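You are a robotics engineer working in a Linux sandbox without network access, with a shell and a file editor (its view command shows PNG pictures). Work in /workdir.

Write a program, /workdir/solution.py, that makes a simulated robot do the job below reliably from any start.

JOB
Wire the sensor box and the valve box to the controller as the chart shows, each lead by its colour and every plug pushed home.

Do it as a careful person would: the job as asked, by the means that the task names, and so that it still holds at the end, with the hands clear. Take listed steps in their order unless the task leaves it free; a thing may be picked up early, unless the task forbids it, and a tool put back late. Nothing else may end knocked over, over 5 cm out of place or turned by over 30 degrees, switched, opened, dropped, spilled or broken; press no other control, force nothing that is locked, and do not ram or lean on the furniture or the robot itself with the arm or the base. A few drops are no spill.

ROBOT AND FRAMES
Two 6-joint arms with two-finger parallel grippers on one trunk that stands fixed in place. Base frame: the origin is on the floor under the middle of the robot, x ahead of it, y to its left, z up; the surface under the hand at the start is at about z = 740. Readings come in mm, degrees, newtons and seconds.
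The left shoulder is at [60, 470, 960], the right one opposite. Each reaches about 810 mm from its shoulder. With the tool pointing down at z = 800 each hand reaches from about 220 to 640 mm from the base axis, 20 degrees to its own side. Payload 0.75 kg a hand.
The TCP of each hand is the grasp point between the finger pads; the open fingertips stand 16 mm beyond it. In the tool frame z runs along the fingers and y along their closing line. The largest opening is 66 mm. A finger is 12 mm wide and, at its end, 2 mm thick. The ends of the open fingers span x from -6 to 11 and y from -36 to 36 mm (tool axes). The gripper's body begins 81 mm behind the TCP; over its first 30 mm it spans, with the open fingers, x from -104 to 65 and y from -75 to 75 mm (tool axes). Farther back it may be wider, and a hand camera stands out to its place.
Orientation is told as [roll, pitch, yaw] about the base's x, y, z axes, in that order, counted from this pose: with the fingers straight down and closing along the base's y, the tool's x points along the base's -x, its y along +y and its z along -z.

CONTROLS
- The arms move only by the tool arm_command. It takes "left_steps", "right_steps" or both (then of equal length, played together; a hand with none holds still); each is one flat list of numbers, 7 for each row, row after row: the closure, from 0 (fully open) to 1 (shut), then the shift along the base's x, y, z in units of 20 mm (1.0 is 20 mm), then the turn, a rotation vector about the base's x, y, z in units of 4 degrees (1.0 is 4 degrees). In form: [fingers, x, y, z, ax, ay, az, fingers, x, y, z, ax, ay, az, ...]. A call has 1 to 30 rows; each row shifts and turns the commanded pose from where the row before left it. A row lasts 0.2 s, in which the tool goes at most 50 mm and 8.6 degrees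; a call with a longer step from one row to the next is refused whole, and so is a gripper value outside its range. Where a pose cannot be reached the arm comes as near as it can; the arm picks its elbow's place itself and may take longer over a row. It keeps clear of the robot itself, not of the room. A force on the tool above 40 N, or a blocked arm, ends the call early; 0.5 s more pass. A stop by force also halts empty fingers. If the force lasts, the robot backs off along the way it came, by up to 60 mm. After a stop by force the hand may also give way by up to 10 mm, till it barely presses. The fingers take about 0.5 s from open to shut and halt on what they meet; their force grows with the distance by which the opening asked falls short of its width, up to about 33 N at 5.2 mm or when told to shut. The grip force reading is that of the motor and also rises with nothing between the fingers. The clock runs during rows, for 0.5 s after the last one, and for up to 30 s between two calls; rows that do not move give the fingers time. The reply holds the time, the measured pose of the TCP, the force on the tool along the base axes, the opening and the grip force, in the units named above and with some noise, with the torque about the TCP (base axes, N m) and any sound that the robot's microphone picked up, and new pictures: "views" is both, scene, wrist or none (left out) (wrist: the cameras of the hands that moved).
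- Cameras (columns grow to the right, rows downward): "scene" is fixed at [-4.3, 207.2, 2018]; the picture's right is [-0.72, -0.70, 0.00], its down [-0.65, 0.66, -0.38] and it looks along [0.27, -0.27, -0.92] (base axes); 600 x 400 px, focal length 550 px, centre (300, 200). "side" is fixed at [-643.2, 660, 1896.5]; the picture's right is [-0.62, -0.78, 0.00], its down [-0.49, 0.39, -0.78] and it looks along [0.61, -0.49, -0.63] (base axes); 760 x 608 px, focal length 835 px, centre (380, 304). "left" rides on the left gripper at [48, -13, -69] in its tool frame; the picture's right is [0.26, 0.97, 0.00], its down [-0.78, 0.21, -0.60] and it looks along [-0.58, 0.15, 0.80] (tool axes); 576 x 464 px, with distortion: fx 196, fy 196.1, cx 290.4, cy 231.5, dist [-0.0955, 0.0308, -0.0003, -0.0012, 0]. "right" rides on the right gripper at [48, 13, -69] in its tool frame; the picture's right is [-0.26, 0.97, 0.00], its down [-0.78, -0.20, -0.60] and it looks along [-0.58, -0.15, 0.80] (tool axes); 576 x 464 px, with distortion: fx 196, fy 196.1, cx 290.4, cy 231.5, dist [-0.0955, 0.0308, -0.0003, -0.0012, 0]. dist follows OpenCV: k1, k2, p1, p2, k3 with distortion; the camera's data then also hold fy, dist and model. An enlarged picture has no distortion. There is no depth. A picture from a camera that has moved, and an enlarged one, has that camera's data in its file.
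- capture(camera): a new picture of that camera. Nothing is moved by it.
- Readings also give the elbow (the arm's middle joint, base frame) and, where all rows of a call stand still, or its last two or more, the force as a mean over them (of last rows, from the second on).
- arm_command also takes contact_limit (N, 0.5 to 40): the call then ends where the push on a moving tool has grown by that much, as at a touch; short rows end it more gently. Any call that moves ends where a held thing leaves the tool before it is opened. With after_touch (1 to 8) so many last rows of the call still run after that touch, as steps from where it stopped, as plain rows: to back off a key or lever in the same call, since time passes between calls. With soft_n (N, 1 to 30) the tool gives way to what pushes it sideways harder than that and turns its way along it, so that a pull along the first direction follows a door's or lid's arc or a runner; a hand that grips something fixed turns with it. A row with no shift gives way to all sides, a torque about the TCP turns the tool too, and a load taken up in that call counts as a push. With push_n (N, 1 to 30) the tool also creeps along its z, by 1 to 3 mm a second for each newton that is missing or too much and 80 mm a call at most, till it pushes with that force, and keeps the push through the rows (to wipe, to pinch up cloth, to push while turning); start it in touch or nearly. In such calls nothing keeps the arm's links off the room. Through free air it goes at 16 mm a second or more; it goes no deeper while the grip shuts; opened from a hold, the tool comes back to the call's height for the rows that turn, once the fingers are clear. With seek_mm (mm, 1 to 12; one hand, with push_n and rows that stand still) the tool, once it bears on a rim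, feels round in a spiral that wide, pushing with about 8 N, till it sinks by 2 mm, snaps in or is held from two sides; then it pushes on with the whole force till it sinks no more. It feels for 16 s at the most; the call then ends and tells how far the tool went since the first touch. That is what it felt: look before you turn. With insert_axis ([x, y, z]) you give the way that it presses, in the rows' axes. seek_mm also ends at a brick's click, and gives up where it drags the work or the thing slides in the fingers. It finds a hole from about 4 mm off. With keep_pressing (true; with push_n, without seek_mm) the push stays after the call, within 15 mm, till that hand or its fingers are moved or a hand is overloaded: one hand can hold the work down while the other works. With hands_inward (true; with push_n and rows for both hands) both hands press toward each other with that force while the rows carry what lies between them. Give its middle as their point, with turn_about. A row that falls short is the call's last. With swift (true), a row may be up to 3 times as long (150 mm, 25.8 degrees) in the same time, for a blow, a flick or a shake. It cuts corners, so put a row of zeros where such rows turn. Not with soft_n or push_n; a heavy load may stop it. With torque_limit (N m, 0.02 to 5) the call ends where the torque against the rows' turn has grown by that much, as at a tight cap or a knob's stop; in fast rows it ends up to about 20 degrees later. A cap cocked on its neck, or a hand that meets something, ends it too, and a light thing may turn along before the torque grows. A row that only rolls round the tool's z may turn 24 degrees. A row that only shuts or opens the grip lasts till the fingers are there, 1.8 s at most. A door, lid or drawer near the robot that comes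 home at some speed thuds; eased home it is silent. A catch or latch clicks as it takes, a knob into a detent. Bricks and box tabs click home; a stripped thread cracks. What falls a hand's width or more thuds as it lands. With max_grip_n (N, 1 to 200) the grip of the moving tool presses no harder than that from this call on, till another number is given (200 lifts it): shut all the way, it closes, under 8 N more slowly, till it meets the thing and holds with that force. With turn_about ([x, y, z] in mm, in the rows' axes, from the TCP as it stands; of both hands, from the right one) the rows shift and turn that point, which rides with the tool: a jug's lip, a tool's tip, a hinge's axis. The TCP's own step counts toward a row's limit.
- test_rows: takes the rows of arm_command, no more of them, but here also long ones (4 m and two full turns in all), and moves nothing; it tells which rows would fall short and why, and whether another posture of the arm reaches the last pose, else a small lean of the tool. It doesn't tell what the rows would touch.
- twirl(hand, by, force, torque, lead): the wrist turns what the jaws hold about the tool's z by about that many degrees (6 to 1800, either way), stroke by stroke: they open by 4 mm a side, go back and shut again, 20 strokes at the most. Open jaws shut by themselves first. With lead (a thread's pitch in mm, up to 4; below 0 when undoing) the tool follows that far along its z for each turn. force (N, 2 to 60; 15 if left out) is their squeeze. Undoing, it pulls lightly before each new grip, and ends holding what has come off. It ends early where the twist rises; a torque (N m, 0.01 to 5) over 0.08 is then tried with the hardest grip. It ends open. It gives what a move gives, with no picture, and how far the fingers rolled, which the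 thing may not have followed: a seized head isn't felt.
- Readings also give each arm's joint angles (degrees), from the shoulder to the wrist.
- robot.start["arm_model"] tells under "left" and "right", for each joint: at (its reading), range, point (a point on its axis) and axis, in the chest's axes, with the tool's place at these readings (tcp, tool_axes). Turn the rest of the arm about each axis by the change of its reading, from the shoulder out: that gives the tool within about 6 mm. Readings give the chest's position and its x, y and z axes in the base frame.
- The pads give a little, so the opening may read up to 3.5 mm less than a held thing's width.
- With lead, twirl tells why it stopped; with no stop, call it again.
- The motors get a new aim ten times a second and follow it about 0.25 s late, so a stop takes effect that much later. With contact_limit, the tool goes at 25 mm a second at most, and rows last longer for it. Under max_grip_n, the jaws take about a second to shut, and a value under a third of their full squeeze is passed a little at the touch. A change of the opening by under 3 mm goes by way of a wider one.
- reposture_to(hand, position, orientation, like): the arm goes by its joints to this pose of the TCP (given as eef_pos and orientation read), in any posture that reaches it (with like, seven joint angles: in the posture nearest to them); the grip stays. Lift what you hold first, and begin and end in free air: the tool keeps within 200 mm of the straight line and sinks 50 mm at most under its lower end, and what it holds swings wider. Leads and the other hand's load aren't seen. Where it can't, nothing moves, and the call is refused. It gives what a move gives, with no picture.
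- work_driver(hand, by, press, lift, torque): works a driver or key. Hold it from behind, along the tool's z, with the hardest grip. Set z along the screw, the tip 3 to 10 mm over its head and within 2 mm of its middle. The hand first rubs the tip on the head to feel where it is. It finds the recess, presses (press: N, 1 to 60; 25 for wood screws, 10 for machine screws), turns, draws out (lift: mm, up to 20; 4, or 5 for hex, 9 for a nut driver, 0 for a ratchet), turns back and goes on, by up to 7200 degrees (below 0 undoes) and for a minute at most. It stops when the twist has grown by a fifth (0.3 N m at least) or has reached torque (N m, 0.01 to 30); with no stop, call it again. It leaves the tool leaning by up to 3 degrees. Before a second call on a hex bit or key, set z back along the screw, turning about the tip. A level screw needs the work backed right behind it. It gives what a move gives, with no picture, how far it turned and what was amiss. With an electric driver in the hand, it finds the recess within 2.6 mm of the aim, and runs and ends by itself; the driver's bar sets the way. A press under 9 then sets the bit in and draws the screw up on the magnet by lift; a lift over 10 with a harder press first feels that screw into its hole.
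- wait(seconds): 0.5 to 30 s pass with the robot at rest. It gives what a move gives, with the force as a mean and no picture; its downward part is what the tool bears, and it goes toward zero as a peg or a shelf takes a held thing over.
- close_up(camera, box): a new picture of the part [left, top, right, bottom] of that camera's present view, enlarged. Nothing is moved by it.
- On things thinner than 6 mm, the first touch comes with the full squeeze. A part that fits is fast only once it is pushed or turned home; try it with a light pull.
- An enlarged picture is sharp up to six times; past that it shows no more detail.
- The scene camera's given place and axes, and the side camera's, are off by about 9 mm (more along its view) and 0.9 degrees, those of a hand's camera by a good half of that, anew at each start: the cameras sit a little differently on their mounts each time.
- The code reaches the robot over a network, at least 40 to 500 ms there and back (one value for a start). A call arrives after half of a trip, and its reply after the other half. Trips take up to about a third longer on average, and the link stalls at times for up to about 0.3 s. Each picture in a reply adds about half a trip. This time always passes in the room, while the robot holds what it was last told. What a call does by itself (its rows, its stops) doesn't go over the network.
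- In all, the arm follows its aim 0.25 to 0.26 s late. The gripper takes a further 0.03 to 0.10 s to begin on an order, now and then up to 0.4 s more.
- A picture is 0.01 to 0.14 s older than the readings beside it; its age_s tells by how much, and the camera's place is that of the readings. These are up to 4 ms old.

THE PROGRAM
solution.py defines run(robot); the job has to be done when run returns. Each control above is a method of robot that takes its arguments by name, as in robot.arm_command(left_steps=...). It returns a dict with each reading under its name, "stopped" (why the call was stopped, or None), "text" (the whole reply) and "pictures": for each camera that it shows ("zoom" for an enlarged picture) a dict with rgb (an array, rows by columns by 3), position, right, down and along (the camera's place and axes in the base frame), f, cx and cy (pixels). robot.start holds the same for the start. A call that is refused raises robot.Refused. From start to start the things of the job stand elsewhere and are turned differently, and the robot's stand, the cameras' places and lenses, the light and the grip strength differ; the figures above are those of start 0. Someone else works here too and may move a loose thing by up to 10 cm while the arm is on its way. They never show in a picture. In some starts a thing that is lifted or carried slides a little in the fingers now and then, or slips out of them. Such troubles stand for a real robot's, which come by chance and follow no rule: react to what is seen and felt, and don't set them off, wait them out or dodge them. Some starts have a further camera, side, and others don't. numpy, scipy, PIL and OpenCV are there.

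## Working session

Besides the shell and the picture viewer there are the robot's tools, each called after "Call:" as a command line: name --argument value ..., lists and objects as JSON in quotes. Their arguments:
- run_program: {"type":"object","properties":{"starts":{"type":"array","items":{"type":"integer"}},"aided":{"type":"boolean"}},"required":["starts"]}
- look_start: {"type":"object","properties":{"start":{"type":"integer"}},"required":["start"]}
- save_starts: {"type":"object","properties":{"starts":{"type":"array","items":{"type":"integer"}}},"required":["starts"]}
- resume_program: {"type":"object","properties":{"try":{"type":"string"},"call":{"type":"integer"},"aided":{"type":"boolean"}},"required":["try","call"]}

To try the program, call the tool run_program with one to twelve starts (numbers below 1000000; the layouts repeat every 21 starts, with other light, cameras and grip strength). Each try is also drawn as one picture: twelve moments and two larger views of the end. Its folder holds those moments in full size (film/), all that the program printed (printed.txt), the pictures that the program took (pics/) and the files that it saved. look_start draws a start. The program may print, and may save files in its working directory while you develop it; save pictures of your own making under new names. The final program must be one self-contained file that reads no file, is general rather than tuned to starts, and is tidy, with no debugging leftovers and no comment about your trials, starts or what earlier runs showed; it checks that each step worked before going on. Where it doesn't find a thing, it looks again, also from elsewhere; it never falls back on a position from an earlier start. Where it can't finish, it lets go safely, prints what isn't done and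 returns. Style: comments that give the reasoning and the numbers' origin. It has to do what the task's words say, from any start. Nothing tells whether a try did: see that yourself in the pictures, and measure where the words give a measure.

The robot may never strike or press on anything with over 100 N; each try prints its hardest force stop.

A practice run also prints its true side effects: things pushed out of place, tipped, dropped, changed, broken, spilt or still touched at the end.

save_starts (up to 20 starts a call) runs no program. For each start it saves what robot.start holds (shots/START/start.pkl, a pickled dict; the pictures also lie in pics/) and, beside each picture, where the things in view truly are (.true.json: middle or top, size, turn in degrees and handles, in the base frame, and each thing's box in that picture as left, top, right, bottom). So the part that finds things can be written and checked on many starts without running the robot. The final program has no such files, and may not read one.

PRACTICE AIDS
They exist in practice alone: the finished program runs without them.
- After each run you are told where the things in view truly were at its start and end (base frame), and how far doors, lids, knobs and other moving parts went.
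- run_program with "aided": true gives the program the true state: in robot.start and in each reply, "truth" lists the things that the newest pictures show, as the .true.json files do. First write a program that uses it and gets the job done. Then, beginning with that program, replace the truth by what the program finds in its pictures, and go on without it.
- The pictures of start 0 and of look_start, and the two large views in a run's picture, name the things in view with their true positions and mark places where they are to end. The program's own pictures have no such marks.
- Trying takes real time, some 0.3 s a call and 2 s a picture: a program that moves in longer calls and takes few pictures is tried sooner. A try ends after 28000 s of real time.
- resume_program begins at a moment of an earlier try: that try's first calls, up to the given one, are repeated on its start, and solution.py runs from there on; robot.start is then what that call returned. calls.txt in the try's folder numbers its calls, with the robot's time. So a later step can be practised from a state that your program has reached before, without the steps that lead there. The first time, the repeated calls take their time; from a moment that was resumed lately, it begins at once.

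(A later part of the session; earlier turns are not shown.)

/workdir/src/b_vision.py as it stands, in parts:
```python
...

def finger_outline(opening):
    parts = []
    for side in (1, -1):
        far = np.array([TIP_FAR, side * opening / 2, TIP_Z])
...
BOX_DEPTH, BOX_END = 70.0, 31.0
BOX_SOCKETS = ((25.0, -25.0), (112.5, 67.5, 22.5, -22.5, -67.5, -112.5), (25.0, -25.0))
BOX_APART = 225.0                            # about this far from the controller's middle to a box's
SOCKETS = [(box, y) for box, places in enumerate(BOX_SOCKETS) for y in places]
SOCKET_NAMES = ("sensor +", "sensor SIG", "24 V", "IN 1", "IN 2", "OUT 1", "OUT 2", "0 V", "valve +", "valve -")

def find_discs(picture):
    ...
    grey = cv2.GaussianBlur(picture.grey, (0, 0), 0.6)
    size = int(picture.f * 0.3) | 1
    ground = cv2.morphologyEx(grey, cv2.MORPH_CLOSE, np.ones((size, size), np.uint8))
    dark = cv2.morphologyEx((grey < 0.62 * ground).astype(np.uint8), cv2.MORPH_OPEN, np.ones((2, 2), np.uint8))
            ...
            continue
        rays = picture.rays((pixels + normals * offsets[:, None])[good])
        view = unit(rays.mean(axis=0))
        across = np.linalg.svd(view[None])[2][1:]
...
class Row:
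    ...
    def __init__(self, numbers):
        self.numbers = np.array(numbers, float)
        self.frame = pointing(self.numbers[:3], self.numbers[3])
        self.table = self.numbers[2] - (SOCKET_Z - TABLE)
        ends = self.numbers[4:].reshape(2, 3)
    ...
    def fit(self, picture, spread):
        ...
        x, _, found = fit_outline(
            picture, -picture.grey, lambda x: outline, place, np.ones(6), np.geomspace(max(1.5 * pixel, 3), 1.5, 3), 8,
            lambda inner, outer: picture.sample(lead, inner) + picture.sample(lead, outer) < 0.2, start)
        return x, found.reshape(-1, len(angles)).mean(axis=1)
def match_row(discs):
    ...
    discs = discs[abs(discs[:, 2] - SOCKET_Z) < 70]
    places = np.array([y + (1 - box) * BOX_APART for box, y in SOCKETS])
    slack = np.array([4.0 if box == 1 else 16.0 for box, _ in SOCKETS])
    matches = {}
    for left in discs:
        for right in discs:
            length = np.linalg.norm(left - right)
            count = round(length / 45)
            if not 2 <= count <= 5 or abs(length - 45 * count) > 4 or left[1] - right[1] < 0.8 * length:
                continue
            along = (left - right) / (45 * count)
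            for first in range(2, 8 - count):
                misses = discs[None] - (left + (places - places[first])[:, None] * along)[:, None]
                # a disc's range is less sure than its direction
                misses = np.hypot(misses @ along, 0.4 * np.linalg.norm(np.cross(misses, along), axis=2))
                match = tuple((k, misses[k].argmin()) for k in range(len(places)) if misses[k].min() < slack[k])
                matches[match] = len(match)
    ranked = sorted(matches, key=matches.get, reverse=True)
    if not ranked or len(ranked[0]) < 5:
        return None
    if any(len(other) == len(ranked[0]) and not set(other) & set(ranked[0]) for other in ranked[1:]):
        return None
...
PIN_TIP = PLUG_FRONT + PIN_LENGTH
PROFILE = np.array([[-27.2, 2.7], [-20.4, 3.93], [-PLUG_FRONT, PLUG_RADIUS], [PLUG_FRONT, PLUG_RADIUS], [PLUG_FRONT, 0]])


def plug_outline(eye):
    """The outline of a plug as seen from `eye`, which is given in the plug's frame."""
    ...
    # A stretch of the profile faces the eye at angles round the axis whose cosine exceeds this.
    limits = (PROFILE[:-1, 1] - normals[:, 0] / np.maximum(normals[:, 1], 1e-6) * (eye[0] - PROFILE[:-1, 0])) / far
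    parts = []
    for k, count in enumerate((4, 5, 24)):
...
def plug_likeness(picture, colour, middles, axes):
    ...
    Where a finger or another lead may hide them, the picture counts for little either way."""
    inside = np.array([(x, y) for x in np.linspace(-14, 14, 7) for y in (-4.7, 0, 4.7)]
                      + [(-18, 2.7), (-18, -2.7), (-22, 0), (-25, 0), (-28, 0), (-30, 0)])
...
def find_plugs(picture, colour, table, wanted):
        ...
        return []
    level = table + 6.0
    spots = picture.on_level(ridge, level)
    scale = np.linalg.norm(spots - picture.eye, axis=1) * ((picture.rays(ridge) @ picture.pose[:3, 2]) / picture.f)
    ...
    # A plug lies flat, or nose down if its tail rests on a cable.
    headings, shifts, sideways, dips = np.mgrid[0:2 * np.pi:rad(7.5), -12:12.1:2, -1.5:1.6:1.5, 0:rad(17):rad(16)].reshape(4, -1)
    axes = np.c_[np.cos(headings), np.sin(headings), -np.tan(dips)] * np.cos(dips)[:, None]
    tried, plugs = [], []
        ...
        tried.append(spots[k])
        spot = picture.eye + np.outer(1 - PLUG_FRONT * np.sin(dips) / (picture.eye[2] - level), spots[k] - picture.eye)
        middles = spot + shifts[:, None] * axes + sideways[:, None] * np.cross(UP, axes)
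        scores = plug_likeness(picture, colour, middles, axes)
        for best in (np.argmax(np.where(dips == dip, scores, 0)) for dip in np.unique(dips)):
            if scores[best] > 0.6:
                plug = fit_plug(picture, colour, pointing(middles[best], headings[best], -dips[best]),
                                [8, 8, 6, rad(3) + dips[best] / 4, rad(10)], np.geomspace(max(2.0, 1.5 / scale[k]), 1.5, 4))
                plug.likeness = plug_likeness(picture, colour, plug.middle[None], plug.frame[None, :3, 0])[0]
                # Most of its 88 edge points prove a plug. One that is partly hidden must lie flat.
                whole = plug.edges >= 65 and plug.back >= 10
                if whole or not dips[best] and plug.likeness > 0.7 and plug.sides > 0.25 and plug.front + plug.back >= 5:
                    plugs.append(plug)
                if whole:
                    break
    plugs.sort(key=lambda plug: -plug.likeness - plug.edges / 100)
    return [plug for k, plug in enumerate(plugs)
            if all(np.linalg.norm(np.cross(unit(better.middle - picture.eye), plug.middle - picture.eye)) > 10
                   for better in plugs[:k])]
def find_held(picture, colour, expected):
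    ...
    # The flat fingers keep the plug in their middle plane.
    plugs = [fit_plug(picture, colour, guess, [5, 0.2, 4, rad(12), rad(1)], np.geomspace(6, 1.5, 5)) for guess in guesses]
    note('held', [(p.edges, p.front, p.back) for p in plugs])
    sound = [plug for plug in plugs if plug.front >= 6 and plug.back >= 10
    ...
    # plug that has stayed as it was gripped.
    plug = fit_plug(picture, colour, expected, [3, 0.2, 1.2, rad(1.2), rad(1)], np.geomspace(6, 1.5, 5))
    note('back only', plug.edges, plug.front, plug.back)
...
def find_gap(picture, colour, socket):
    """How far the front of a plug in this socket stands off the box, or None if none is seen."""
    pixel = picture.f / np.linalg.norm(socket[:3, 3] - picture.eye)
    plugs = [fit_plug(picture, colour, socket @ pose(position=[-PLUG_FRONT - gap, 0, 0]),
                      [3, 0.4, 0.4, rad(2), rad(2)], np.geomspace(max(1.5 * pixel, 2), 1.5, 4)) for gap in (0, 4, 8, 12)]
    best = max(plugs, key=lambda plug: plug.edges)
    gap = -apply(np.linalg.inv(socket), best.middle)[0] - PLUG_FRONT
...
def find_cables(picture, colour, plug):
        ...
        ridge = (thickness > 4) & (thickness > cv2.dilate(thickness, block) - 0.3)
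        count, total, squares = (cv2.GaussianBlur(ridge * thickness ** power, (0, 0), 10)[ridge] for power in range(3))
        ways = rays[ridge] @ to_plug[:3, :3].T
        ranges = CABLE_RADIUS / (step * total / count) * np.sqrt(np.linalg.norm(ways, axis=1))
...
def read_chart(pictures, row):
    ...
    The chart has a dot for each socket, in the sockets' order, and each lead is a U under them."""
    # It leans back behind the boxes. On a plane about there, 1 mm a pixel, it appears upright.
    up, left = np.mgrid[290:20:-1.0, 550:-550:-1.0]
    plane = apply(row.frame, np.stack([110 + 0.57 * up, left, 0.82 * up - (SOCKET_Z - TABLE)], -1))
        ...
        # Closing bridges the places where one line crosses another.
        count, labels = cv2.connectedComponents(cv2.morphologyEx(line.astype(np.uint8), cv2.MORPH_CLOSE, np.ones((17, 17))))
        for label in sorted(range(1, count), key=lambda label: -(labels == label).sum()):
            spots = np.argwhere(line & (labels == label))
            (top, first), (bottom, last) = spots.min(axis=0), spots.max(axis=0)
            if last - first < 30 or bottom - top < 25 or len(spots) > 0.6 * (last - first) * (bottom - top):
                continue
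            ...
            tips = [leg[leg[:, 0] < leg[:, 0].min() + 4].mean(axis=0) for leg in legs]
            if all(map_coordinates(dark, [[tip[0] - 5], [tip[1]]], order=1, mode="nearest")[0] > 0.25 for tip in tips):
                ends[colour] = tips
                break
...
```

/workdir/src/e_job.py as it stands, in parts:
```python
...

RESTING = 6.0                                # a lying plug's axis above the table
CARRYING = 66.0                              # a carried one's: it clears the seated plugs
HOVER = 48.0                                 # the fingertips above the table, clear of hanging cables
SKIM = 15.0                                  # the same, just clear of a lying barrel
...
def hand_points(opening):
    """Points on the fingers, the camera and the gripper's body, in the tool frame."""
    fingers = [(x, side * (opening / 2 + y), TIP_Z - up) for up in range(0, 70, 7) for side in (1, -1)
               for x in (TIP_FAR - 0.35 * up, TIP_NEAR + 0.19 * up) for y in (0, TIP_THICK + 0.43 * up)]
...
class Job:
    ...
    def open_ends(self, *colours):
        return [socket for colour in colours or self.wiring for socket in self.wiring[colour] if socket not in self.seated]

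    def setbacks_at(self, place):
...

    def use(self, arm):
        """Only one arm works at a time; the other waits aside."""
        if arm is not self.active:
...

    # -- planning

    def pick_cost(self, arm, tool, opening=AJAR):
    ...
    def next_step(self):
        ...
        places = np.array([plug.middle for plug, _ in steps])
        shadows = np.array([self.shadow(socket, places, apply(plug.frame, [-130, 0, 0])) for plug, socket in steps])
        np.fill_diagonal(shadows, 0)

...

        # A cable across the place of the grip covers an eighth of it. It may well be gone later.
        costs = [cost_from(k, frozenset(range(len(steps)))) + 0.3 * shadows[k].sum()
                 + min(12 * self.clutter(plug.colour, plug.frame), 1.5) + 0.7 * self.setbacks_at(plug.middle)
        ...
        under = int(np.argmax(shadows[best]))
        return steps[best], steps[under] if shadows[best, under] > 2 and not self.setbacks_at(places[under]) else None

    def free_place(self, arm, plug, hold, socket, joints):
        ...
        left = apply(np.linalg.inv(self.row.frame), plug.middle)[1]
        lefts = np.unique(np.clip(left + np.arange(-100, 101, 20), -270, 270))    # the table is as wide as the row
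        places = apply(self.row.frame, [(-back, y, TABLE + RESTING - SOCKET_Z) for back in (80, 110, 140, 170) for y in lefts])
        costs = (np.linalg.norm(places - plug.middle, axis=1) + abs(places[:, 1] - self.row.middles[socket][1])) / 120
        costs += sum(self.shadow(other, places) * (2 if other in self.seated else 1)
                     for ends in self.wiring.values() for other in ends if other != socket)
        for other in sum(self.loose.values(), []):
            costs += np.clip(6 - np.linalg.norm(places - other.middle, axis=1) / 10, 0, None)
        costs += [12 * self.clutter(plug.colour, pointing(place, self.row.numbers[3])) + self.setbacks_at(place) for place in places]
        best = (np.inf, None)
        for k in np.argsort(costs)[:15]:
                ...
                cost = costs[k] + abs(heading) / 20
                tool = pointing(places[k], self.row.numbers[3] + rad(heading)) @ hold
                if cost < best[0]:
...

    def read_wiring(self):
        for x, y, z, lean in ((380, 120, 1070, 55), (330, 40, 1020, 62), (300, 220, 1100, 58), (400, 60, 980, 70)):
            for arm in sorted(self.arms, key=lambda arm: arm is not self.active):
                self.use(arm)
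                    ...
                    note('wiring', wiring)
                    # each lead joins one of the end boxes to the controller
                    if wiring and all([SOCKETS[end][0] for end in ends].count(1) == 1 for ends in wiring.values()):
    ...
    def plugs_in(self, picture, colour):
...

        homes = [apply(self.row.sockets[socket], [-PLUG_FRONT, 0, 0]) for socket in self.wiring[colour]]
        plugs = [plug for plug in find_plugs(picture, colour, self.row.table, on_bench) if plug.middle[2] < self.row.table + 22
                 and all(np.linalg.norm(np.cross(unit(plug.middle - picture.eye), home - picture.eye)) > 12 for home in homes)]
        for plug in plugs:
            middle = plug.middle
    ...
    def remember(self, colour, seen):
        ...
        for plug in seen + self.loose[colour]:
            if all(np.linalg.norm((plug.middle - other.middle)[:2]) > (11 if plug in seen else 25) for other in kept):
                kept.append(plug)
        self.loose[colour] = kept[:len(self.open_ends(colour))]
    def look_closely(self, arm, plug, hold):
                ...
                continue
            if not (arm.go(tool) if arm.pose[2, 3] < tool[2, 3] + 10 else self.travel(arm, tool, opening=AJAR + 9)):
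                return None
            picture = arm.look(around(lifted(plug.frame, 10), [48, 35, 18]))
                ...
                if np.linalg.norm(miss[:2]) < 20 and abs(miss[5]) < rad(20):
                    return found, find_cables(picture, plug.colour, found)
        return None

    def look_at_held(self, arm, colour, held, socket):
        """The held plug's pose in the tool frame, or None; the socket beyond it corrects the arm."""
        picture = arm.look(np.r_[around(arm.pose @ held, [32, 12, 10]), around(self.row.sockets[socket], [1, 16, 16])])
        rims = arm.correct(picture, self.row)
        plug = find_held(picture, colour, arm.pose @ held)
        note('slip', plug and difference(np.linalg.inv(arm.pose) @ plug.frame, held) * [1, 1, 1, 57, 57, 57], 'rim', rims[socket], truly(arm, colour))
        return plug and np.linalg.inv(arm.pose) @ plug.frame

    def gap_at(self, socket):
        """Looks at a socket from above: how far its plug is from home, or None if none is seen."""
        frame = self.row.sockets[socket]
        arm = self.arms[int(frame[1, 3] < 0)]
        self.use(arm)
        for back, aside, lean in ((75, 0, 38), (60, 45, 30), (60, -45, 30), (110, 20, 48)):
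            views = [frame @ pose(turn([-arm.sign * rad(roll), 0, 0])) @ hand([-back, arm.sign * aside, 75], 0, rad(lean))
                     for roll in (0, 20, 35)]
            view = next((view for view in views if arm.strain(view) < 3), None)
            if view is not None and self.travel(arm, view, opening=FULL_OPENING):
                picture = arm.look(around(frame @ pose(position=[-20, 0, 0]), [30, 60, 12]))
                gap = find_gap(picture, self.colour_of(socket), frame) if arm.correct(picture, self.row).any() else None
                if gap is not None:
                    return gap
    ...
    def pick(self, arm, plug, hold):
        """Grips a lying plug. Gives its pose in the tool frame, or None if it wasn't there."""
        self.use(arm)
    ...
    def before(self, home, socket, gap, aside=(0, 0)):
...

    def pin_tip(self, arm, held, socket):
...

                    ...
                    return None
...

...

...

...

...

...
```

```bash
cd /workdir; cp -r src src_021; python3 - <<'E'
def edit(path, pairs):
    s=open(path).read()
    for a,b in pairs:
        assert s.count(a)==1,(path,s.count(a),a)
        s=s.replace(a,b)
    open(path,'w').write(s)

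hues='''# Per colour: hue and its spread in degrees, and the least saturation. Under warm light the beige
# table reaches a saturation of 0.5, hence the higher limit for its neighbours, red and yellow.
HUES = {"red": (0, 17, 0.55), "yellow": (48, 14, 0.62), "green": (132, 35, 0.38), "blue": (224, 15, 0.42)}


'''
edit('src/a_geom.py',[
('import copy\n','''"""Wires the sensor box and the valve box to the controller, as the chart shows.

The arms read their pose some degrees wrong, while a socket takes a pin from only 1.5 mm off. So
everything is measured with the hand cameras, against things of known shape:

1. Each camera's place on its hand, from the fingertips; then the boxes and the joints' errors
   together, from the sockets.
2. The wiring, from the chart, and the loose plugs, from their colour and outline.
3. Plug by plug: look closely, grip the barrel, look at the plug and its socket in one picture,
   creep into the hole, and push till it snaps. The table is looked over again after each.
4. Last, every plug is looked at in its socket; one that isn't home is done again.

Lengths are in mm, angles in radians, forces in N, and poses are 4 x 4 matrices in the base frame.
"""

import copy
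'''),
(hues,''),
('class Picture:\n',hues+'class Picture:\n'),
('''        small.rgb = cv2.resize(self.rgb, tuple(size), interpolation=cv2.INTER_AREA)
        small.grey, small._masks, (small.width, small.height) = small.rgb.mean(axis=2), {}, size
        x, y = size / [self.width, self.height]
        small.f, small.lens = self.f * x, np.array([[x, 0, (x - 1) / 2], [0, y, (y - 1) / 2], [0, 0, 1]]) @ self.lens
''','''        small.rgb = cv2.resize(self.rgb, tuple(size), interpolation=cv2.INTER_AREA)
        small.grey, small._masks = small.rgb.mean(axis=2), {}
        small.width, small.height = size
        x, y = size / [self.width, self.height]
        small.f = self.f * x
        small.lens = np.array([[x, 0, (x - 1) / 2], [0, y, (y - 1) / 2], [0, 0, 1]]) @ self.lens
'''),
('''        r = np.minimum(x * x + y * y, 9.0)
''','''        r = np.minimum(x * x + y * y, 9.0)   # the lens's polynomial means nothing far outside the view
'''),
('''            elif kind == "black":
''','''            elif kind == "black":            # under half as bright as the table or the boxes
'''),
('''    best = 1 + np.argmax(fall[:, 1:-1] * (1''','''    # Of two like edges the nearer wins; a parabola through the peak places it between the samples.
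    best = 1 + np.argmax(fall[:, 1:-1] * (1'''),
('''    across = normals[:, ::-1] * [1, -1]
''','''    across = normals[:, ::-1] * [1, -1]      # along a true edge the image hardly changes
'''),
])
edit('src/b_vision.py',[
('''def finger_outline(opening):
''','''def finger_outline(opening):
    """The edges of the two fingertips that the hand's camera sees."""
'''),
('''BOX_SOCKETS = ((25.0''','''SOCKET_PITCH = 45.0                          # on the controller
BOX_SOCKETS = ((25.0'''),
('''SOCKET_NAMES = (''','''SOCKET_YS = np.array([y + (1 - box) * BOX_APART for box, y in SOCKETS])
SOCKET_NAMES = ('''),
('''    size = int(picture.f * 0.3) | 1
''','''    size = int(picture.f * 0.3) | 1          # wider than a socket at 60 mm, so closing wipes them all out
'''),
('''        rays = picture.rays((pixels + normals * offsets[:, None])[good])
''','''        # However a disc is tilted, its greatest width is its diameter, which tells its range.
        rays = picture.rays((pixels + normals * offsets[:, None])[good])
'''),
('''    places = np.array([y + (1 - box) * BOX_APART for box, y in SOCKETS])
    slack = np.array([4.0 if box == 1 else 16.0 for box, _ in SOCKETS])
    matches = {}
    for left in discs:
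        for right in discs:
            length = np.linalg.norm(left - right)
            count = round(length / 45)
            if not 2 <= count <= 5 or abs(length - 45 * count) > 4 or left[1] - right[1] < 0.8 * length:
                continue
            along = (left - right) / (45 * count)
            for first in range(2, 8 - count):
                misses = discs[None] - (left + (places - places[first])[:, None] * along)[:, None]
                # a disc's range is less sure than its direction
                misses = np.hypot(misses @ along, 0.4 * np.linalg.norm(np.cross(misses, along), axis=2))
                match = tuple((k, misses[k].argmin()) for k in range(len(places)) if misses[k].min() < slack[k])
                matches[match] = len(match)
    ranked = sorted(matches, key=matches.get, reverse=True)
''','''    slack = np.array([4.0 if box == 1 else 16.0 for box, _ in SOCKETS])     # the end boxes may stand apart
    matches = {}
    for left, right in itertools.product(discs, discs):                     # as two of the controller's sockets
        length = np.linalg.norm(left - right)
        count = round(length / SOCKET_PITCH)
        if not 2 <= count <= 5 or abs(length - SOCKET_PITCH * count) > 4 or left[1] - right[1] < 0.8 * length:
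            continue
        along = (left - right) / (SOCKET_PITCH * count)
        for first in range(2, 8 - count):
            misses = discs[None] - (left + (SOCKET_YS - SOCKET_YS[first])[:, None] * along)[:, None]
            # A disc's range is less sure than its direction.
            misses = np.hypot(misses @ along, 0.4 * np.linalg.norm(np.cross(misses, along), axis=2))
            match = tuple((k, misses[k].argmin()) for k in range(len(SOCKETS)) if misses[k].min() < slack[k])
            matches[match] = len(match)
    ranked = sorted(matches, key=matches.get, reverse=True)
'''),
('''PROFILE = np.array([[-27.2, 2.7], [-20.4, 3.93], [-PLUG_FRONT, PLUG_RADIUS], [PLUG_FRONT, PLUG_RADIUS], [PLUG_FRONT, 0]])
''','''PROFILE = np.array([[-27.2, 2.7], [-20.4, 3.93], [-PLUG_FRONT, PLUG_RADIUS], [PLUG_FRONT, PLUG_RADIUS],
                    [PLUG_FRONT, 0]])
RESTING = 6.0                                # a lying plug's axis above the table
'''),
('''    limits = (PROFILE[:-1, 1] - normals[:, 0] / np.maximum(normals[:, 1], 1e-6) * (eye[0] - PROFILE[:-1, 0])) / far
''','''    slopes = normals[:, 0] / np.maximum(normals[:, 1], 1e-6)
    limits = (PROFILE[:-1, 1] - slopes * (eye[0] - PROFILE[:-1, 0])) / far
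'''),
('''    inside = np.array([(x, y) for x in np.linspace(-14''','''    # Probes about 2 mm inside the profile, 3 mm outside it, and before its front, where the pin is grey.
    inside = np.array([(x, y) for x in np.linspace(-14'''),
('''    level = table + 6.0
''','''    level = table + RESTING
'''),
('''    headings, shifts, sideways, dips = np.mgrid[0:2 * np.pi:rad(7.5), -12:12.1:2, -1.5:1.6:1.5, 0:rad(17):rad(16)].reshape(4, -1)
''','''    grid = np.mgrid[0:2 * np.pi:rad(7.5), -12:12.1:2, -1.5:1.6:1.5, 0:rad(17):rad(16)]
    headings, shifts, sideways, dips = grid.reshape(4, -1)
'''),
('''        spot = picture.eye + np.outer(1 - PLUG_FRONT * np.sin(dips) / (picture.eye[2] - level), spots[k] - picture.eye)
        middles = spot + shifts[:, None] * axes + sideways[:, None] * np.cross(UP, axes)
        scores = plug_likeness(picture, colour, middles, axes)
        for best in (np.argmax(np.where(dips == dip, scores, 0)) for dip in np.unique(dips)):
            if scores[best] > 0.6:
                plug = fit_plug(picture, colour, pointing(middles[best], headings[best], -dips[best]),
                                [8, 8, 6, rad(3) + dips[best] / 4, rad(10)], np.geomspace(max(2.0, 1.5 / scale[k]), 1.5, 4))
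                plug.likeness = plug_likeness(picture, colour, plug.middle[None], plug.frame[None, :3, 0])[0]
                # Most of its 88 edge points prove a plug. One that is partly hidden must lie flat.
                whole = plug.edges >= 65 and plug.back >= 10
                if whole or not dips[best] and plug.likeness > 0.7 and plug.sides > 0.25 and plug.front + plug.back >= 5:
                    plugs.append(plug)
                if whole:
                    break
''','''        raised = np.outer(PLUG_FRONT * np.sin(dips) / (picture.eye[2] - level), picture.eye - spots[k])
        middles = spots[k] + raised + shifts[:, None] * axes + sideways[:, None] * np.cross(UP, axes)
        scores = plug_likeness(picture, colour, middles, axes)
        for dip in np.unique(dips):
            best = np.argmax(np.where(dips == dip, scores, -1))
            if scores[best] < 0.6:
                continue
            plug = fit_plug(picture, colour, pointing(middles[best], headings[best], -dip),
                            [8, 8, 6, rad(3) + dip / 4, rad(10)], np.geomspace(max(2.0, 1.5 / scale[k]), 1.5, 4))
            plug.likeness = plug_likeness(picture, colour, plug.middle[None], plug.frame[None, :3, 0])[0]
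            # Most of its 88 edge points prove a plug. One that is partly hidden must lie flat.
            if plug.edges >= 65 and plug.back >= 10:
                plugs.append(plug)
                break
            if not dip and plug.likeness > 0.7 and plug.sides > 0.25 and plug.front + plug.back >= 5:
                plugs.append(plug)
'''),
('''    return [plug for k, plug in enumerate(plugs)
''','''    # Of fits on one line of sight, the best one stands.
    return [plug for k, plug in enumerate(plugs)
'''),
('''    plugs = [fit_plug(picture, colour, guess, [5, 0.2, 4, rad(12), rad(1)], np.geomspace(6, 1.5, 5)) for guess in guesses]
''','''    reaches = np.geomspace(6, 1.5, 5)
    plugs = [fit_plug(picture, colour, guess, [5, 0.2, 4, rad(12), rad(1)], reaches) for guess in guesses]
'''),
('''rad(1.2), rad(1)], np.geomspace(6, 1.5, 5))''','''rad(1.2), rad(1)], reaches)'''),
('''    pixel = picture.f / np.linalg.norm(socket[:3, 3] - picture.eye)
    plugs = [fit_plug(picture, colour, socket @ pose(position=[-PLUG_FRONT - gap, 0, 0]),
                      [3, 0.4, 0.4, rad(2), rad(2)], np.geomspace(max(1.5 * pixel, 2), 1.5, 4)) for gap in (0, 4, 8, 12)]
''','''    reaches = np.geomspace(max(1.5 * picture.f / np.linalg.norm(socket[:3, 3] - picture.eye), 2), 1.5, 4)
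    plugs = [fit_plug(picture, colour, socket @ pose(position=[-PLUG_FRONT - gap, 0, 0]),
                      [3, 0.4, 0.4, rad(2), rad(2)], reaches) for gap in (0, 4, 8, 12)]
'''),
('''    # It leans back behind the boxes. On a plane about there, 1 mm a pixel, it appears upright.
''','''    # It leans back by some 35 degrees behind the boxes. Redrawn on a plane about there, at 1 mm a
    # pixel, it appears upright wherever it stands.
'''),
('''        count, labels = cv2.connectedComponents(cv2.morphologyEx(line.astype(np.uint8), cv2.MORPH_CLOSE, np.ones((17, 17))))
''','''        bridged = cv2.morphologyEx(line.astype(np.uint8), cv2.MORPH_CLOSE, np.ones((17, 17)))
        count, labels = cv2.connectedComponents(bridged)
'''),
('''            if last - first < 30 or''','''            # A U is wide, high and hollow, and has a dot above each of its legs.
            if last - first < 30 or'''),
('''            if all(map_coordinates(dark, [[tip[0] - 5], [tip[1]]], order=1, mode="nearest")[0] > 0.25 for tip in tips):
''','''            if map_coordinates(dark, (np.array(tips) - [5, 0]).T, order=1, mode="nearest").min() > 0.25:
'''),
])
edit('src/c_arm.py',[
('''        """The true joint angles for a pose, or None if the arm can't take it."""
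        joints = self.solve(goal, self.zero) if self.reach_margin(goal) > 8 else None
        if joints is None:
            return None
        if joints[4] < 0:
''','''        """The true joint angles for a pose, or None if the arm can't take it."""
        joints = self.solve(goal, self.zero) if self.reach_margin(goal) > 8 else None
        if joints is None:
            return None
        if joints[4] < 0:                    # the same pose with the wrist bent the other way
'''),
('''            pixels = np.clip(self.whole_view.project(spots, self.pose @ self.mount), 0, size)
            low, high = pixels.min(axis=0), pixels.max(axis=0)
            half = size / 2 * np.clip(((high - low) / size).max(), 1 / 6, 1.0)
''','''            pixels = np.clip(self.whole_view.project(spots, self.pose @ self.mount), 0, size)
            low, high = pixels.min(axis=0), pixels.max(axis=0)
            half = size / 2 * np.clip(((high - low) / size).max(), 1 / 6, 1.0)     # sharp up to six times
'''),
('''        found = rims.max() >= 0.3
''','''        found = rims.max() >= 0.3            # less than a third of a circle doesn't fix its middle
'''),
('''        rows = []
        for aim in aims:
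''','''        rows = []                            # in units of 20 mm and 4 degrees, and within 50 mm and 8.6
        for aim in aims:
'''),
('''        return self.glide(lambda _: np.linalg.solve(slopes, np.r_[shift, 0, 0, 0]) + slopes[:3].T @ push / STIFFNESS)
''','''        change = np.linalg.solve(slopes, np.r_[shift, 0, 0, 0]) + slopes[:3].T @ push / STIFFNESS
        return self.glide(lambda _: change)
'''),
('''            length = max(np.linalg.norm(change[:3]), np.linalg.norm(change[3:]) * 250, 0.01)
''','''            # A turn counts for the way that the wrist, some 250 mm off, goes in it.
            length = max(np.linalg.norm(change[:3]), np.linalg.norm(change[3:]) * 250, 0.01)
'''),
])
edit('src/d_survey.py',[
('''def parking(arm):
''','''def parking(arm):
    """Before the arm's own shoulder and high above the table, out of the other arm's way."""
'''),
('''    ys = np.array([y + (1 - box) * BOX_APART for box, y in SOCKETS])[list(match)]
''','''    ys = SOCKET_YS[list(match)]
'''),
('''    prior = np.r_[100, 100, 3, 1,''','''    # The row may stand anywhere; its height and the end boxes' places are known to some 3 mm.
    prior = np.r_[100, 100, 3, 1,'''),
('''        arm.doubt = np.linalg.inv(information[own, own]) * np.outer(prior[own], prior[own]) + np.eye(6) * rad(0.25) ** 2
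''','''        fitted = np.linalg.inv(information[own, own]) * np.outer(prior[own], prior[own])
        arm.doubt = fitted + np.eye(6) * rad(0.25) ** 2
'''),
('''    discs = [find_discs(picture) for picture in pictures]
    discs = np.array([*discs[0], *(disc for disc in discs[1] if all(np.linalg.norm(discs[0] - disc, axis=1) > 20))])
''','''    first, second = (find_discs(picture) for picture in pictures)
    discs = np.array([*first, *(disc for disc in second if all(np.linalg.norm(first - disc, axis=1) > 20))])
'''),
('''        row = row or row_from({socket: apply(arm.pose @ arm.mount, middle) for socket, middle in sighting[2].items()})
''','''        if row is None:
            row = row_from({socket: apply(arm.pose @ arm.mount, middle) for socket, middle in sighting[2].items()})
'''),
('''    """A sighting from where the arm stands, or None, and its pictures. Without a row to go by,
    the sockets must show their pattern."""''','''    """A sighting from where the arm stands, or None. Without a row to go by, the sockets must
    show their pattern."""'''),
('''        return None, pictures
''','''        return None
'''),
('''    return (arm, arm.joints, {socket: apply(camera, middle) for socket, middle in match.items()}), pictures
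''','''    return arm, arm.joints, {socket: apply(camera, middle) for socket, middle in match.items()}
'''),
('''            sighting, _ = sight_sockets(arm)
''','''            sighting = sight_sockets(arm)
'''),
('''                sighting, _ = sight_sockets(arm, row)
''','''                sighting = sight_sockets(arm, row)
'''),
('''        for x, y, lean in ((300, 170, 48)''','''        # Views across the table from above its near part, where the hand is clear of everything.
        for x, y, lean in ((300, 170, 48)'''),
])
edit('src/e_job.py',[
('''RESTING = 6.0                                # a lying plug's axis above the table
CARRYING = 66.0                              # a carried one's: it clears the seated plugs
''','''CARRYING = 66.0                              # a carried plug's axis above the table: it clears the seated ones
'''),
('''    """Points on the fingers, the camera and the gripper's body, in the tool frame."""
''','''    """Points on the fingers, the camera and the gripper's body, in the tool frame. The last two
    follow the robot's description."""
'''),
('''    # -- planning
''','''    # -- planning. Costs share one scale: 0 is ideal, 1 a slight drawback, 6 barely possible.
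'''),
('''        return [socket for colour in colours or self.wiring for socket in self.wiring[colour] if socket not in self.seated]
''','''        """The sockets that still want a plug of these colours, or of any."""
        return [end for colour in colours or self.wiring for end in self.wiring[colour] if end not in self.seated]
'''),
('''        shadows = np.array([self.shadow(socket, places, apply(plug.frame, [-130, 0, 0])) for plug, socket in steps])
''','''        # Half a lead's length behind a plug lies the bend of its loop.
        shadows = np.array([self.shadow(end, places, apply(plug.frame, [-130, 0, 0])) for plug, end in steps])
'''),
('''        # A cable across the place of the grip covers an eighth of it. It may well be gone later.
''','''        # Put off what may well get easier: a plug with a cable across it (that covers an eighth of
        # the grip's place), one that has failed, one whose twin isn't seen, or one for the other arm.
'''),
('''        return steps[best], steps[under] if shadows[best, under] > 2 and not self.setbacks_at(places[under]) else None
''','''        buried = shadows[best, under] > 2 and not self.setbacks_at(places[under])
        return steps[best], steps[under] if buried else None
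'''),
('''        lefts = np.unique(np.clip(left + np.arange(-100, 101, 20), -270, 270))    # the table is as wide as the row
        places = apply(self.row.frame, [(-back, y, TABLE + RESTING - SOCKET_Z) for back in (80, 110, 140, 170) for y in lefts])
        costs = (np.linalg.norm(places - plug.middle, axis=1) + abs(places[:, 1] - self.row.middles[socket][1])) / 120
''','''        lefts = np.unique(np.clip(left + np.arange(-100, 101, 20), -270, 270))    # the table is as wide as the row
        places = apply(self.row.frame, [(-back, y, TABLE + RESTING - SOCKET_Z)
                                        for back in (80, 110, 140, 170) for y in lefts])
        costs = np.linalg.norm(places - plug.middle, axis=1) + abs(places[:, 1] - self.row.middles[socket][1])
        costs /= 120
'''),
('''        costs += [12 * self.clutter(plug.colour, pointing(place, self.row.numbers[3])) + self.setbacks_at(place) for place in places]
''','''        costs += [12 * self.clutter(plug.colour, pointing(place, self.row.heading)) + self.setbacks_at(place)
                  for place in places]
'''),
('''pointing(places[k], self.row.numbers[3] + rad(heading))''','''pointing(places[k], self.row.heading + rad(heading))'''),
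('''    def read_wiring(self):
''','''    def read_wiring(self):
        """Reads the chart from high enough to see over the boxes; from elsewhere if it isn't clear."""
'''),
('''# each lead joins one of the end boxes to the controller''','''# Each lead joins one of the end boxes to the controller.'''),
('''        plugs = [plug for plug in find_plugs(picture, colour, self.row.table, on_bench) if plug.middle[2] < self.row.table + 22
                 and all(np.linalg.norm(np.cross(unit(plug.middle - picture.eye), home - picture.eye)) > 12 for home in homes)]
''','''        plugs = [plug for plug in find_plugs(picture, colour, self.row.table, on_bench) if lying(plug)]
'''),
('''        homes = [apply(self.row.sockets[socket], [-PLUG_FRONT, 0, 0]) for socket in self.wiring[colour]]
''','''        def lying(plug):                     # low, and not on the line of sight to a seated plug
            homes = np.array([apply(self.row.sockets[end], [-PLUG_FRONT, 0, 0]) for end in self.wiring[colour]])
            misses = np.linalg.norm(np.cross(unit(plug.middle - picture.eye), homes - picture.eye), axis=1)
            return plug.middle[2] < self.row.table + 22 and misses.min() > 12

'''),
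('''            if all(np.linalg.norm((plug.middle - other.middle)[:2]) > (11 if plug in seen else 25) for other in kept):
''','''            apart = 11 if plug in seen else 25       # a barrel's width, or more if it may have moved
            if all(np.linalg.norm((plug.middle - other.middle)[:2]) > apart for other in kept):
'''),
('''            if not (arm.go(tool) if arm.pose[2, 3] < tool[2, 3] + 10 else self.travel(arm, tool, opening=AJAR + 9)):
''','''            low = arm.pose[2, 3] < tool[2, 3] + 10
            if not (arm.go(tool) if low else self.travel(arm, tool, opening=AJAR + 9)):
'''),
('''        """The held plug's pose in the tool frame, or None; the socket beyond it corrects the arm."""
        picture = arm.look(np.r_[around(arm.pose @ held, [32, 12, 10]), around(self.row.sockets[socket], [1, 16, 16])])
        rims = arm.correct(picture, self.row)
        plug = find_held(picture, colour, arm.pose @ held)
        note('slip', plug and difference(np.linalg.inv(arm.pose) @ plug.frame, held) * [1, 1, 1, 57, 57, 57], 'rim', rims[socket], truly(arm, colour))
        return plug and np.linalg.inv(arm.pose) @ plug.frame
''','''        """The held plug's pose in the tool frame, or None; the socket beyond it corrects the arm.
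        If the plug or the socket doesn't show, it looks again from farther back and aside."""
        frame, first, seen = self.row.sockets[socket], arm.pose, None
        for shift in (None, [-8, 6, 0], [-8, -6, 0]):
            if shift and not (arm.go(shifted(first, frame[:3, :3] @ shift)) and holding(arm)):
                return None
            picture = arm.look(np.r_[around(arm.pose @ held, [32, 12, 10]), around(frame, [1, 16, 16])])
            corrected = arm.correct(picture, self.row)
            plug = find_held(picture, self.colour_of(socket), arm.pose @ held)
            note('slip', plug and difference(np.linalg.inv(arm.pose) @ plug.frame, held) * [1, 1, 1, 57, 57, 57], 'rim', corrected, truly(arm, self.colour_of(socket)))
            if plug:
                seen = np.linalg.inv(arm.pose) @ plug.frame
            if seen is not None and corrected:
                break
        return seen                          # the survey alone places the socket within about 2 mm
'''),
('def look_at_held(self, arm, colour, held, socket):','def look_at_held(self, arm, held, socket):'),
('''            views = [frame @ pose(turn([-arm.sign * rad(roll), 0, 0])) @ hand([-back, arm.sign * aside, 75], 0, rad(lean))
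                     for roll in (0, 20, 35)]
''','''            upright = hand([-back, arm.sign * aside, 75], 0, rad(lean))
            views = [frame @ pose(turn([-arm.sign * rad(roll), 0, 0])) @ upright for roll in (0, 20, 35)]
'''),
('''                gap = find_gap(picture, self.colour_of(socket), frame) if arm.correct(picture, self.row).any() else None
''','''                gap = find_gap(picture, self.colour_of(socket), frame) if arm.correct(picture, self.row) else None
'''),
('''        """Grips a lying plug. Gives its pose in the tool frame, or None if it wasn't there."""''',
 '''        """Grips a lying plug. Gives its pose in the tool frame, or None if it wasn't there or reached."""'''),
('''        """The tool's pose with the pin's tip this far before the socket, and `aside` to the left and up."""''',
 '''        """The tool's pose with the pin's tip `gap` before the socket, and `aside` (left, up) of its
        middle. `home` is the tool's pose with the plug home."""'''),
('''    def pin_tip(self, arm, held, socket):
''','''    def pin_tip(self, arm, held, socket):
        """Where the held plug's tip is in the socket's frame: depth, left and up."""
'''),
('''        for limit in (1.3, 1.8, 3.0):
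''','''        for limit in (1.3, 1.8, 3.0):        # a run-up that ends farther off than this is done again
'''),
('''                if not (arm.creep(self.before(home, socket, gap, aside), self.before(home, socket, -2, aside), learn)
                        and holding(arm)):
''','''                if not (arm.creep(self.before(home, socket, gap, aside), end, learn) and holding(arm)):
'''),
('''        """Creeps up to the socket and slides the pin into its hole, which takes it from 1.5 mm off.
        If it went in, gives the force that friction alone makes the tool read on this way."""
        axis = self.row.sockets[socket][:3, 0]
''','''        """Creeps up to the socket and slides the pin into its hole, which takes it from 1.5 mm off.
        Gives None if it didn't go in, else the force that the joints' friction alone reads as."""
        axis, end = self.row.sockets[socket][:3, 0], self.before(home, socket, -2, aside)
'''),
('''        def press(force):
''','''        def press(force):                    # most of the way to this force, with none sideways
'''),
('''            seen = self.look_at_held(arm, self.colour_of(socket), held, socket) if holding(arm) and jams < 2 else None
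''','''            seen = self.look_at_held(arm, held, socket) if holding(arm) and jams < 2 else None
'''),
('''            jams += depth > 6
''','''            jams += depth > 6                # in the hole, but stuck: a new grip may do better
'''),
('''        """Lays a plug where it is easier to take, by any grasp."""''','''        """Lays a plug where it is easier to take, by any grasp; rakes it out if there is none."""'''),
('''        for beyond, along, heading, arm in itertools.product((14, 9, 5, 1), (0, -12, 12, -24), (0, 45, -45, 90, -90), self.arms):
''','''        choices = itertools.product((14, 9, 5, 1), (0, -12, 12, -24), (0, 45, -45, 90, -90), self.arms)
        for beyond, along, heading, arm in choices:
'''),
('''                tool = (pointing(tip[:3] + beyond * inward, self.row.numbers[3], rad(28)) @ hand([0, 0, 0], rad(heading))
                        @ pose(position=[-(TIP_FAR + TIP_NEAR) / 2, 0, -TIP_Z - 2]))
''','''                tool = (pointing(tip[:3] + beyond * inward, self.row.heading, rad(28))
                        @ hand([0, 0, 0], rad(heading)) @ pose(position=[-(TIP_FAR + TIP_NEAR) / 2, 0, -TIP_Z - 2]))
'''),
('''            if self.travel(arm, lifted(tool, HOVER), opening=0.0, within=3.0) and arm.go(lifted(tool, SKIM + 3), within=2.0):
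                arm.go(lifted(tool, 3), shifted(tool, -10 * inward), shifted(tool, -60 * inward), pace=5.0, learn=0)
''','''            if (self.travel(arm, lifted(tool, HOVER), opening=0.0, within=3.0)
                    and arm.go(lifted(tool, SKIM + 3), within=2.0)):
                arm.go(lifted(tool, 3), *(shifted(tool, -way * inward) for way in (10, 60)), pace=5.0, learn=0)
'''),
('''    def step(self):
''','''    def step(self):
        """Wires one plug, or moves one that is in the way, and then looks at what has changed."""
'''),
('''            # A plug that is home seems 1 to 3 mm off the box, and the spring holds any other 4 mm farther.
            if gap is None or gap > 4.5:
''','''            # A plug that is home stands 1 mm off the box; the spring holds any other 4 mm farther out.
            if gap is None or gap > 3.7:
'''),
('''        raise Unfinished("too many tries failed")
''','''        raise Unfinished("too many tries failed")

    def clear_off(self):
        """Lays down a plug that is still in the fingers, and takes both hands away."""
        arm = self.active
        if holding(arm) and self.row:
            back = shifted(arm.pose, -25 * self.row.frame[:3, 0])        # its pin may be in a socket
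            lowest = apply(back, [(x, 0, TIP_Z) for x in (TIP_FAR, TIP_NEAR)])[:, 2].min()
            arm.go(back, lifted(back, self.row.table + 3 - lowest), pace=8.0, learn=0)
            self.let_go(arm)
        for arm in sorted(self.arms, key=lambda arm: arm is not self.active):
            self.park(arm)
'''),
('''    except (Unfinished, robot.Refused) as reason:
        missing = [f"{job.colour_of(socket)} to {SOCKET_NAMES[socket]}" for socket in job.open_ends()]
        print(f"Not done, because {reason}. Not known to be home: {', '.join(missing) or 'any plug'}.")
        if job.active.asked == 0:
            job.let_go(job.active)
    for arm in job.arms:
        job.park(arm)
''','''    except (Unfinished, robot.Refused, np.linalg.LinAlgError) as reason:
        missing = [f"{job.colour_of(socket)} to {SOCKET_NAMES[socket]}" for socket in job.open_ends()]
        print(f"Not done: {reason}. Not known to be home: {', '.join(missing) or 'any plug'}.")
    finally:
        job.clear_off()
'''),
])
edit('src/b_vision.py',[('''        self.frame = pointing(self.numbers[:3], self.numbers[3])
''','''        self.heading = self.numbers[3]
        self.frame = pointing(self.numbers[:3], self.heading)
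''')])
edit('src/c_arm.py',[
('''so that errors can't pile up. Gives how much of each rim was found."""''','''so that errors can't pile up. Tells whether a socket was found."""'''),
('''        return rims * found
''','''        return found
''')])
s=open('src/e_job.py').read()
n=s.count('sorted(self.arms, key=lambda arm: arm is not self.active)')
s=s.replace('sorted(self.arms, key=lambda arm: arm is not self.active)','self.arms_in_turn()')
s=s.replace('''    def use(self, arm):
''','''    def arms_in_turn(self):
        return sorted(self.arms, key=lambda arm: arm is not self.active)

    def use(self, arm):
''')
open('src/e_job.py','w').write(s); print(n)
E
cat > final.py <<'E'
# final.py : src without the dev notes -> v/final.py
import glob,re
s=''.join(open(f).read() for f in sorted(glob.glob('/workdir/src/*.py')))
s=re.sub(r'(?m)^ *note\(.*\n','',s)
compile(s,'final','exec'); open('/workdir/v/final.py','w').write(s)
L=s.splitlines(); print(len(L),'lines')
for i,l in enumerate(L):
    if len(l)>118 or l!=l.rstrip(): print(i+1,len(l),l.strip()[:60])
print(re.findall(r'note\(|truly|truth',s))
E
python3 final.py; python3 -m pyflakes v/final.py; python3 -m pylint --version
```

```text
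4
1690 lines
380 119 picture, -picture.grey, lambda x: outline, place, np.ones(6)
606 119 count, total, squares = (cv2.GaussianBlur(ridge * thickness 
['truly']
python3.13: No module named pyflakes
python3.13: No module named pylint
```

```bash
cd /workdir; python3 - <<'E'
def edit(path, pairs):
    s=open(path).read()
    for a,b in pairs:
        assert s.count(a)==1,(path,s.count(a),a)
        s=s.replace(a,b)
    open(path,'w').write(s)
edit('src/b_vision.py',[
('''            picture, -picture.grey, lambda x: outline, place, np.ones(6), np.geomspace(max(1.5 * pixel, 3), 1.5, 3), 8,
            lambda''','''            picture, -picture.grey, lambda x: outline, place, np.ones(6), np.geomspace(max(1.5 * pixel, 3), 1.5, 3),
            8, lambda'''),
('''        count, total, squares = (cv2.GaussianBlur(ridge * thickness ** power, (0, 0), 10)[ridge] for power in range(3))
''','''        # The thickness's mean and spread along each stretch of a cable's middle line.
        count, total, squares = (cv2.GaussianBlur(ridge * thickness ** n, (0, 0), 10)[ridge] for n in range(3))
''')])
E
cat > lint.py <<'E'
import ast,builtins,symtable,sys,re
src=open(sys.argv[1]).read(); tree=ast.parse(src)
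top=symtable.symtable(src,'f','exec'); G={s.get_name() for s in top.get_symbols() if s.is_assigned() or s.is_imported() or s.is_namespace()}
def walk(t):
    for s in t.get_symbols():
        if s.is_global() and s.is_referenced() and s.get_name() not in G and not hasattr(builtins,s.get_name()): print('undefined',t.get_name(),s.get_name())
    for c in t.get_children(): walk(c)
walk(top)
loads={n.id for n in ast.walk(tree) if isinstance(n,ast.Name) and isinstance(n.ctx,ast.Load)}
attrs={n.attr for n in ast.walk(tree) if isinstance(n,ast.Attribute) and isinstance(n.ctx,ast.Load)}
print('unused globals',G-loads)
print('unused attrs',{n.attr for n in ast.walk(tree) if isinstance(n,ast.Attribute) and isinstance(n.ctx,ast.Store)}-attrs)
for f in ast.walk(tree):
    if isinstance(f,ast.FunctionDef):
        if f.name not in loads|attrs and not f.name.startswith('__'): print('unused def',f.name)
        L={n.id for n in ast.walk(f) if isinstance(n,ast.Name) and isinstance(n.ctx,ast.Load)}
        S={n.id for n in ast.walk(f) if isinstance(n,ast.Name) and isinstance(n.ctx,ast.Store)}|{a.arg for a in f.args.args}
        if S-L-{'_','self'}: print('unused local',f.name,S-L-{'_','self'})
E
python3 final.py; python3 lint.py v/final.py
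cat > exp10.py <<'E'

# ---- development only: injected faults
_push, _corr = Job.push, Arm.correct
_K = [0]
def _push2(s, arm, held, socket, idle):
    if len(s.seated) == 2:
        raise Unfinished("injected")
    return _push(s, arm, held, socket, idle)
def _corr2(s, p, row):
    _K[0] += 1
    ok = _corr(s, p, row)
    if _K[0] in (1, 2, 4):
        s.offsets = s.surveyed; p.pose = s.pose @ s.mount; note('INJECT no rim'); return False
    return ok
Job.push, Arm.correct = _push2, _corr2
E
./build.sh exp10.py
```

```text
1691 lines
['truly']
unused globals {'run'}
unused attrs set()
unused def run
built
```

Call:
run_program --starts '[500,514]' --aided true

```text
start 500: the program ran to its end; ended at 237 s after 117 calls; force stops 0; side effects: none; picture: runs/022_start500/film.png
truly, at the start (base frame, mm): red lab lead middle [304.0, 332.0, 743.0]; red lab plug middle [412.0, 334.0, 746.0], turned -105.0 degrees; red lab plug middle [397.0, 276.0, 746.0], turned -105.0 degrees; yellow lab lead middle [256.0, 109.0, 743.0]; yellow lab plug middle [362.0, 127.0, 746.0], turned -97.0 degrees; yellow lab plug middle [356.0, 67.0, 746.0], turned -97.0 degrees; green lab lead middle [268.0, -71.0, 743.0]; green lab plug middle [373.0, -45.0, 746.0], turned -92.0 degrees; green lab plug middle [371.0, -105.0, 746.0], turned -92.0 degrees; blue lab lead middle [280.0, -282.0, 743.0]; blue lab plug middle [369.0, -219.0, 746.0], turned -71.0 degrees; blue lab plug middle [388.0, -276.0, 746.0], turned -71.0 degrees; wiring chart middle [670.0, 64.0, 873.0], turned -83.0 degrees
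truly, at the end (base frame, mm): red lab lead middle [335.0, 196.0, 751.0]; red lab plug middle [419.0, 293.0, 746.0], turned -57.0 degrees; red lab plug middle [450.0, 153.0, 776.0], turned -91.0 degrees; yellow lab lead middle [310.0, 67.0, 752.0]; yellow lab plug middle [365.0, 126.0, 746.0], turned -78.0 degrees; yellow lab plug middle [450.0, 63.0, 776.0], turned -91.0 degrees; green lab lead middle [268.0, -71.0, 743.0]; green lab plug middle [373.0, -45.0, 746.0], turned -92.0 degrees; green lab plug middle [371.0, -105.0, 746.0], turned -92.0 degrees; blue lab lead middle [280.0, -282.0, 743.0]; blue lab plug middle [369.0, -219.0, 746.0], turned -71.0 degrees; blue lab plug middle [388.0, -276.0, 746.0], turned -71.0 degrees; orange t-shirt middle [389.0, -623.0, 764.0], its own corners (two of the hem, then the upper outer ends) [[321.0, -634.0, 741.0], [346.0, -632.0, 742.0], [422.0, -669.0, 741.0], [314.0, -514.0, 741.0]], the middle of its top edge [435.0, -574.0, 742.0], 21% lying open; pressure gauge middle [320.0, 655.0, 765.0], turned -90.0 degrees; clamp bar middle [485.0, 745.0, 744.0], turned -90.0 degrees
Not done: injected. Not known to be home: red to sensor +, yellow to sensor SIG, green to OUT 1, green to valve +, blue to 0 V, blue to valve -.

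start 514: the program ran to its end; ended at 245 s after 120 calls; force stops 0; side effects: none; picture: runs/022_start514/film.png
truly, at the start (base frame, mm): red lab lead middle [337.0, 218.0, 743.0]; red lab plug middle [434.0, 267.0, 746.0], turned -79.0 degrees; red lab plug middle [445.0, 208.0, 746.0], turned -79.0 degrees; yellow lab lead middle [294.0, 2.0, 743.0]; yellow lab plug middle [384.0, 62.0, 746.0], turned -73.0 degrees; yellow lab plug middle [402.0, 5.0, 746.0], turned -73.0 degrees; green lab lead middle [358.0, -160.0, 743.0]; green lab plug middle [439.0, -89.0, 746.0], turned -65.0 degrees; green lab plug middle [465.0, -143.0, 746.0], turned -64.0 degrees; blue lab lead middle [318.0, -281.0, 743.0]; blue lab plug middle [383.0, -192.0, 746.0], turned -49.0 degrees; blue lab plug middle [420.0, -245.0, 746.0], turned -55.0 degrees; wiring chart middle [710.0, 97.0, 873.0], turned -91.0 degrees
truly, at the end (base frame, mm): red lab lead middle [400.0, 171.0, 756.0]; red lab plug middle [500.0, 240.0, 776.0], turned -90.0 degrees; red lab plug middle [500.0, 103.0, 776.0], turned -90.0 degrees; yellow lab lead middle [348.0, 143.0, 744.0]; yellow lab plug middle [468.0, 192.0, 746.0], turned -88.0 degrees; yellow lab plug middle [410.0, 14.0, 746.0], turned -144.0 degrees; green lab lead middle [358.0, -160.0, 743.0]; green lab plug middle [439.0, -89.0, 746.0], turned -65.0 degrees; green lab plug middle [465.0, -143.0, 746.0], turned -64.0 degrees; blue lab lead middle [318.0, -281.0, 743.0]; blue lab plug middle [383.0, -192.0, 746.0], turned -49.0 degrees; blue lab plug middle [420.0, -245.0, 746.0], turned -55.0 degrees; pressure gauge middle [370.0, 605.0, 765.0], turned -90.0 degrees; orange t-shirt middle [439.0,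 -673.0, 764.0], its own corners (two of the hem, then the upper outer ends) [[371.0, -684.0, 741.0], [396.0, -681.0, 742.0], [472.0, -719.0, 741.0], [364.0, -564.0, 741.0]], the middle of its top edge [485.0, -624.0, 742.0], 21% lying open; clamp bar middle [535.0, 695.0, 744.0], turned -90.0 degrees
Not done: injected. Not known to be home: yellow to sensor SIG, yellow to IN 2, green to OUT 1, green to valve +, blue to 0 V, blue to valve -.
```

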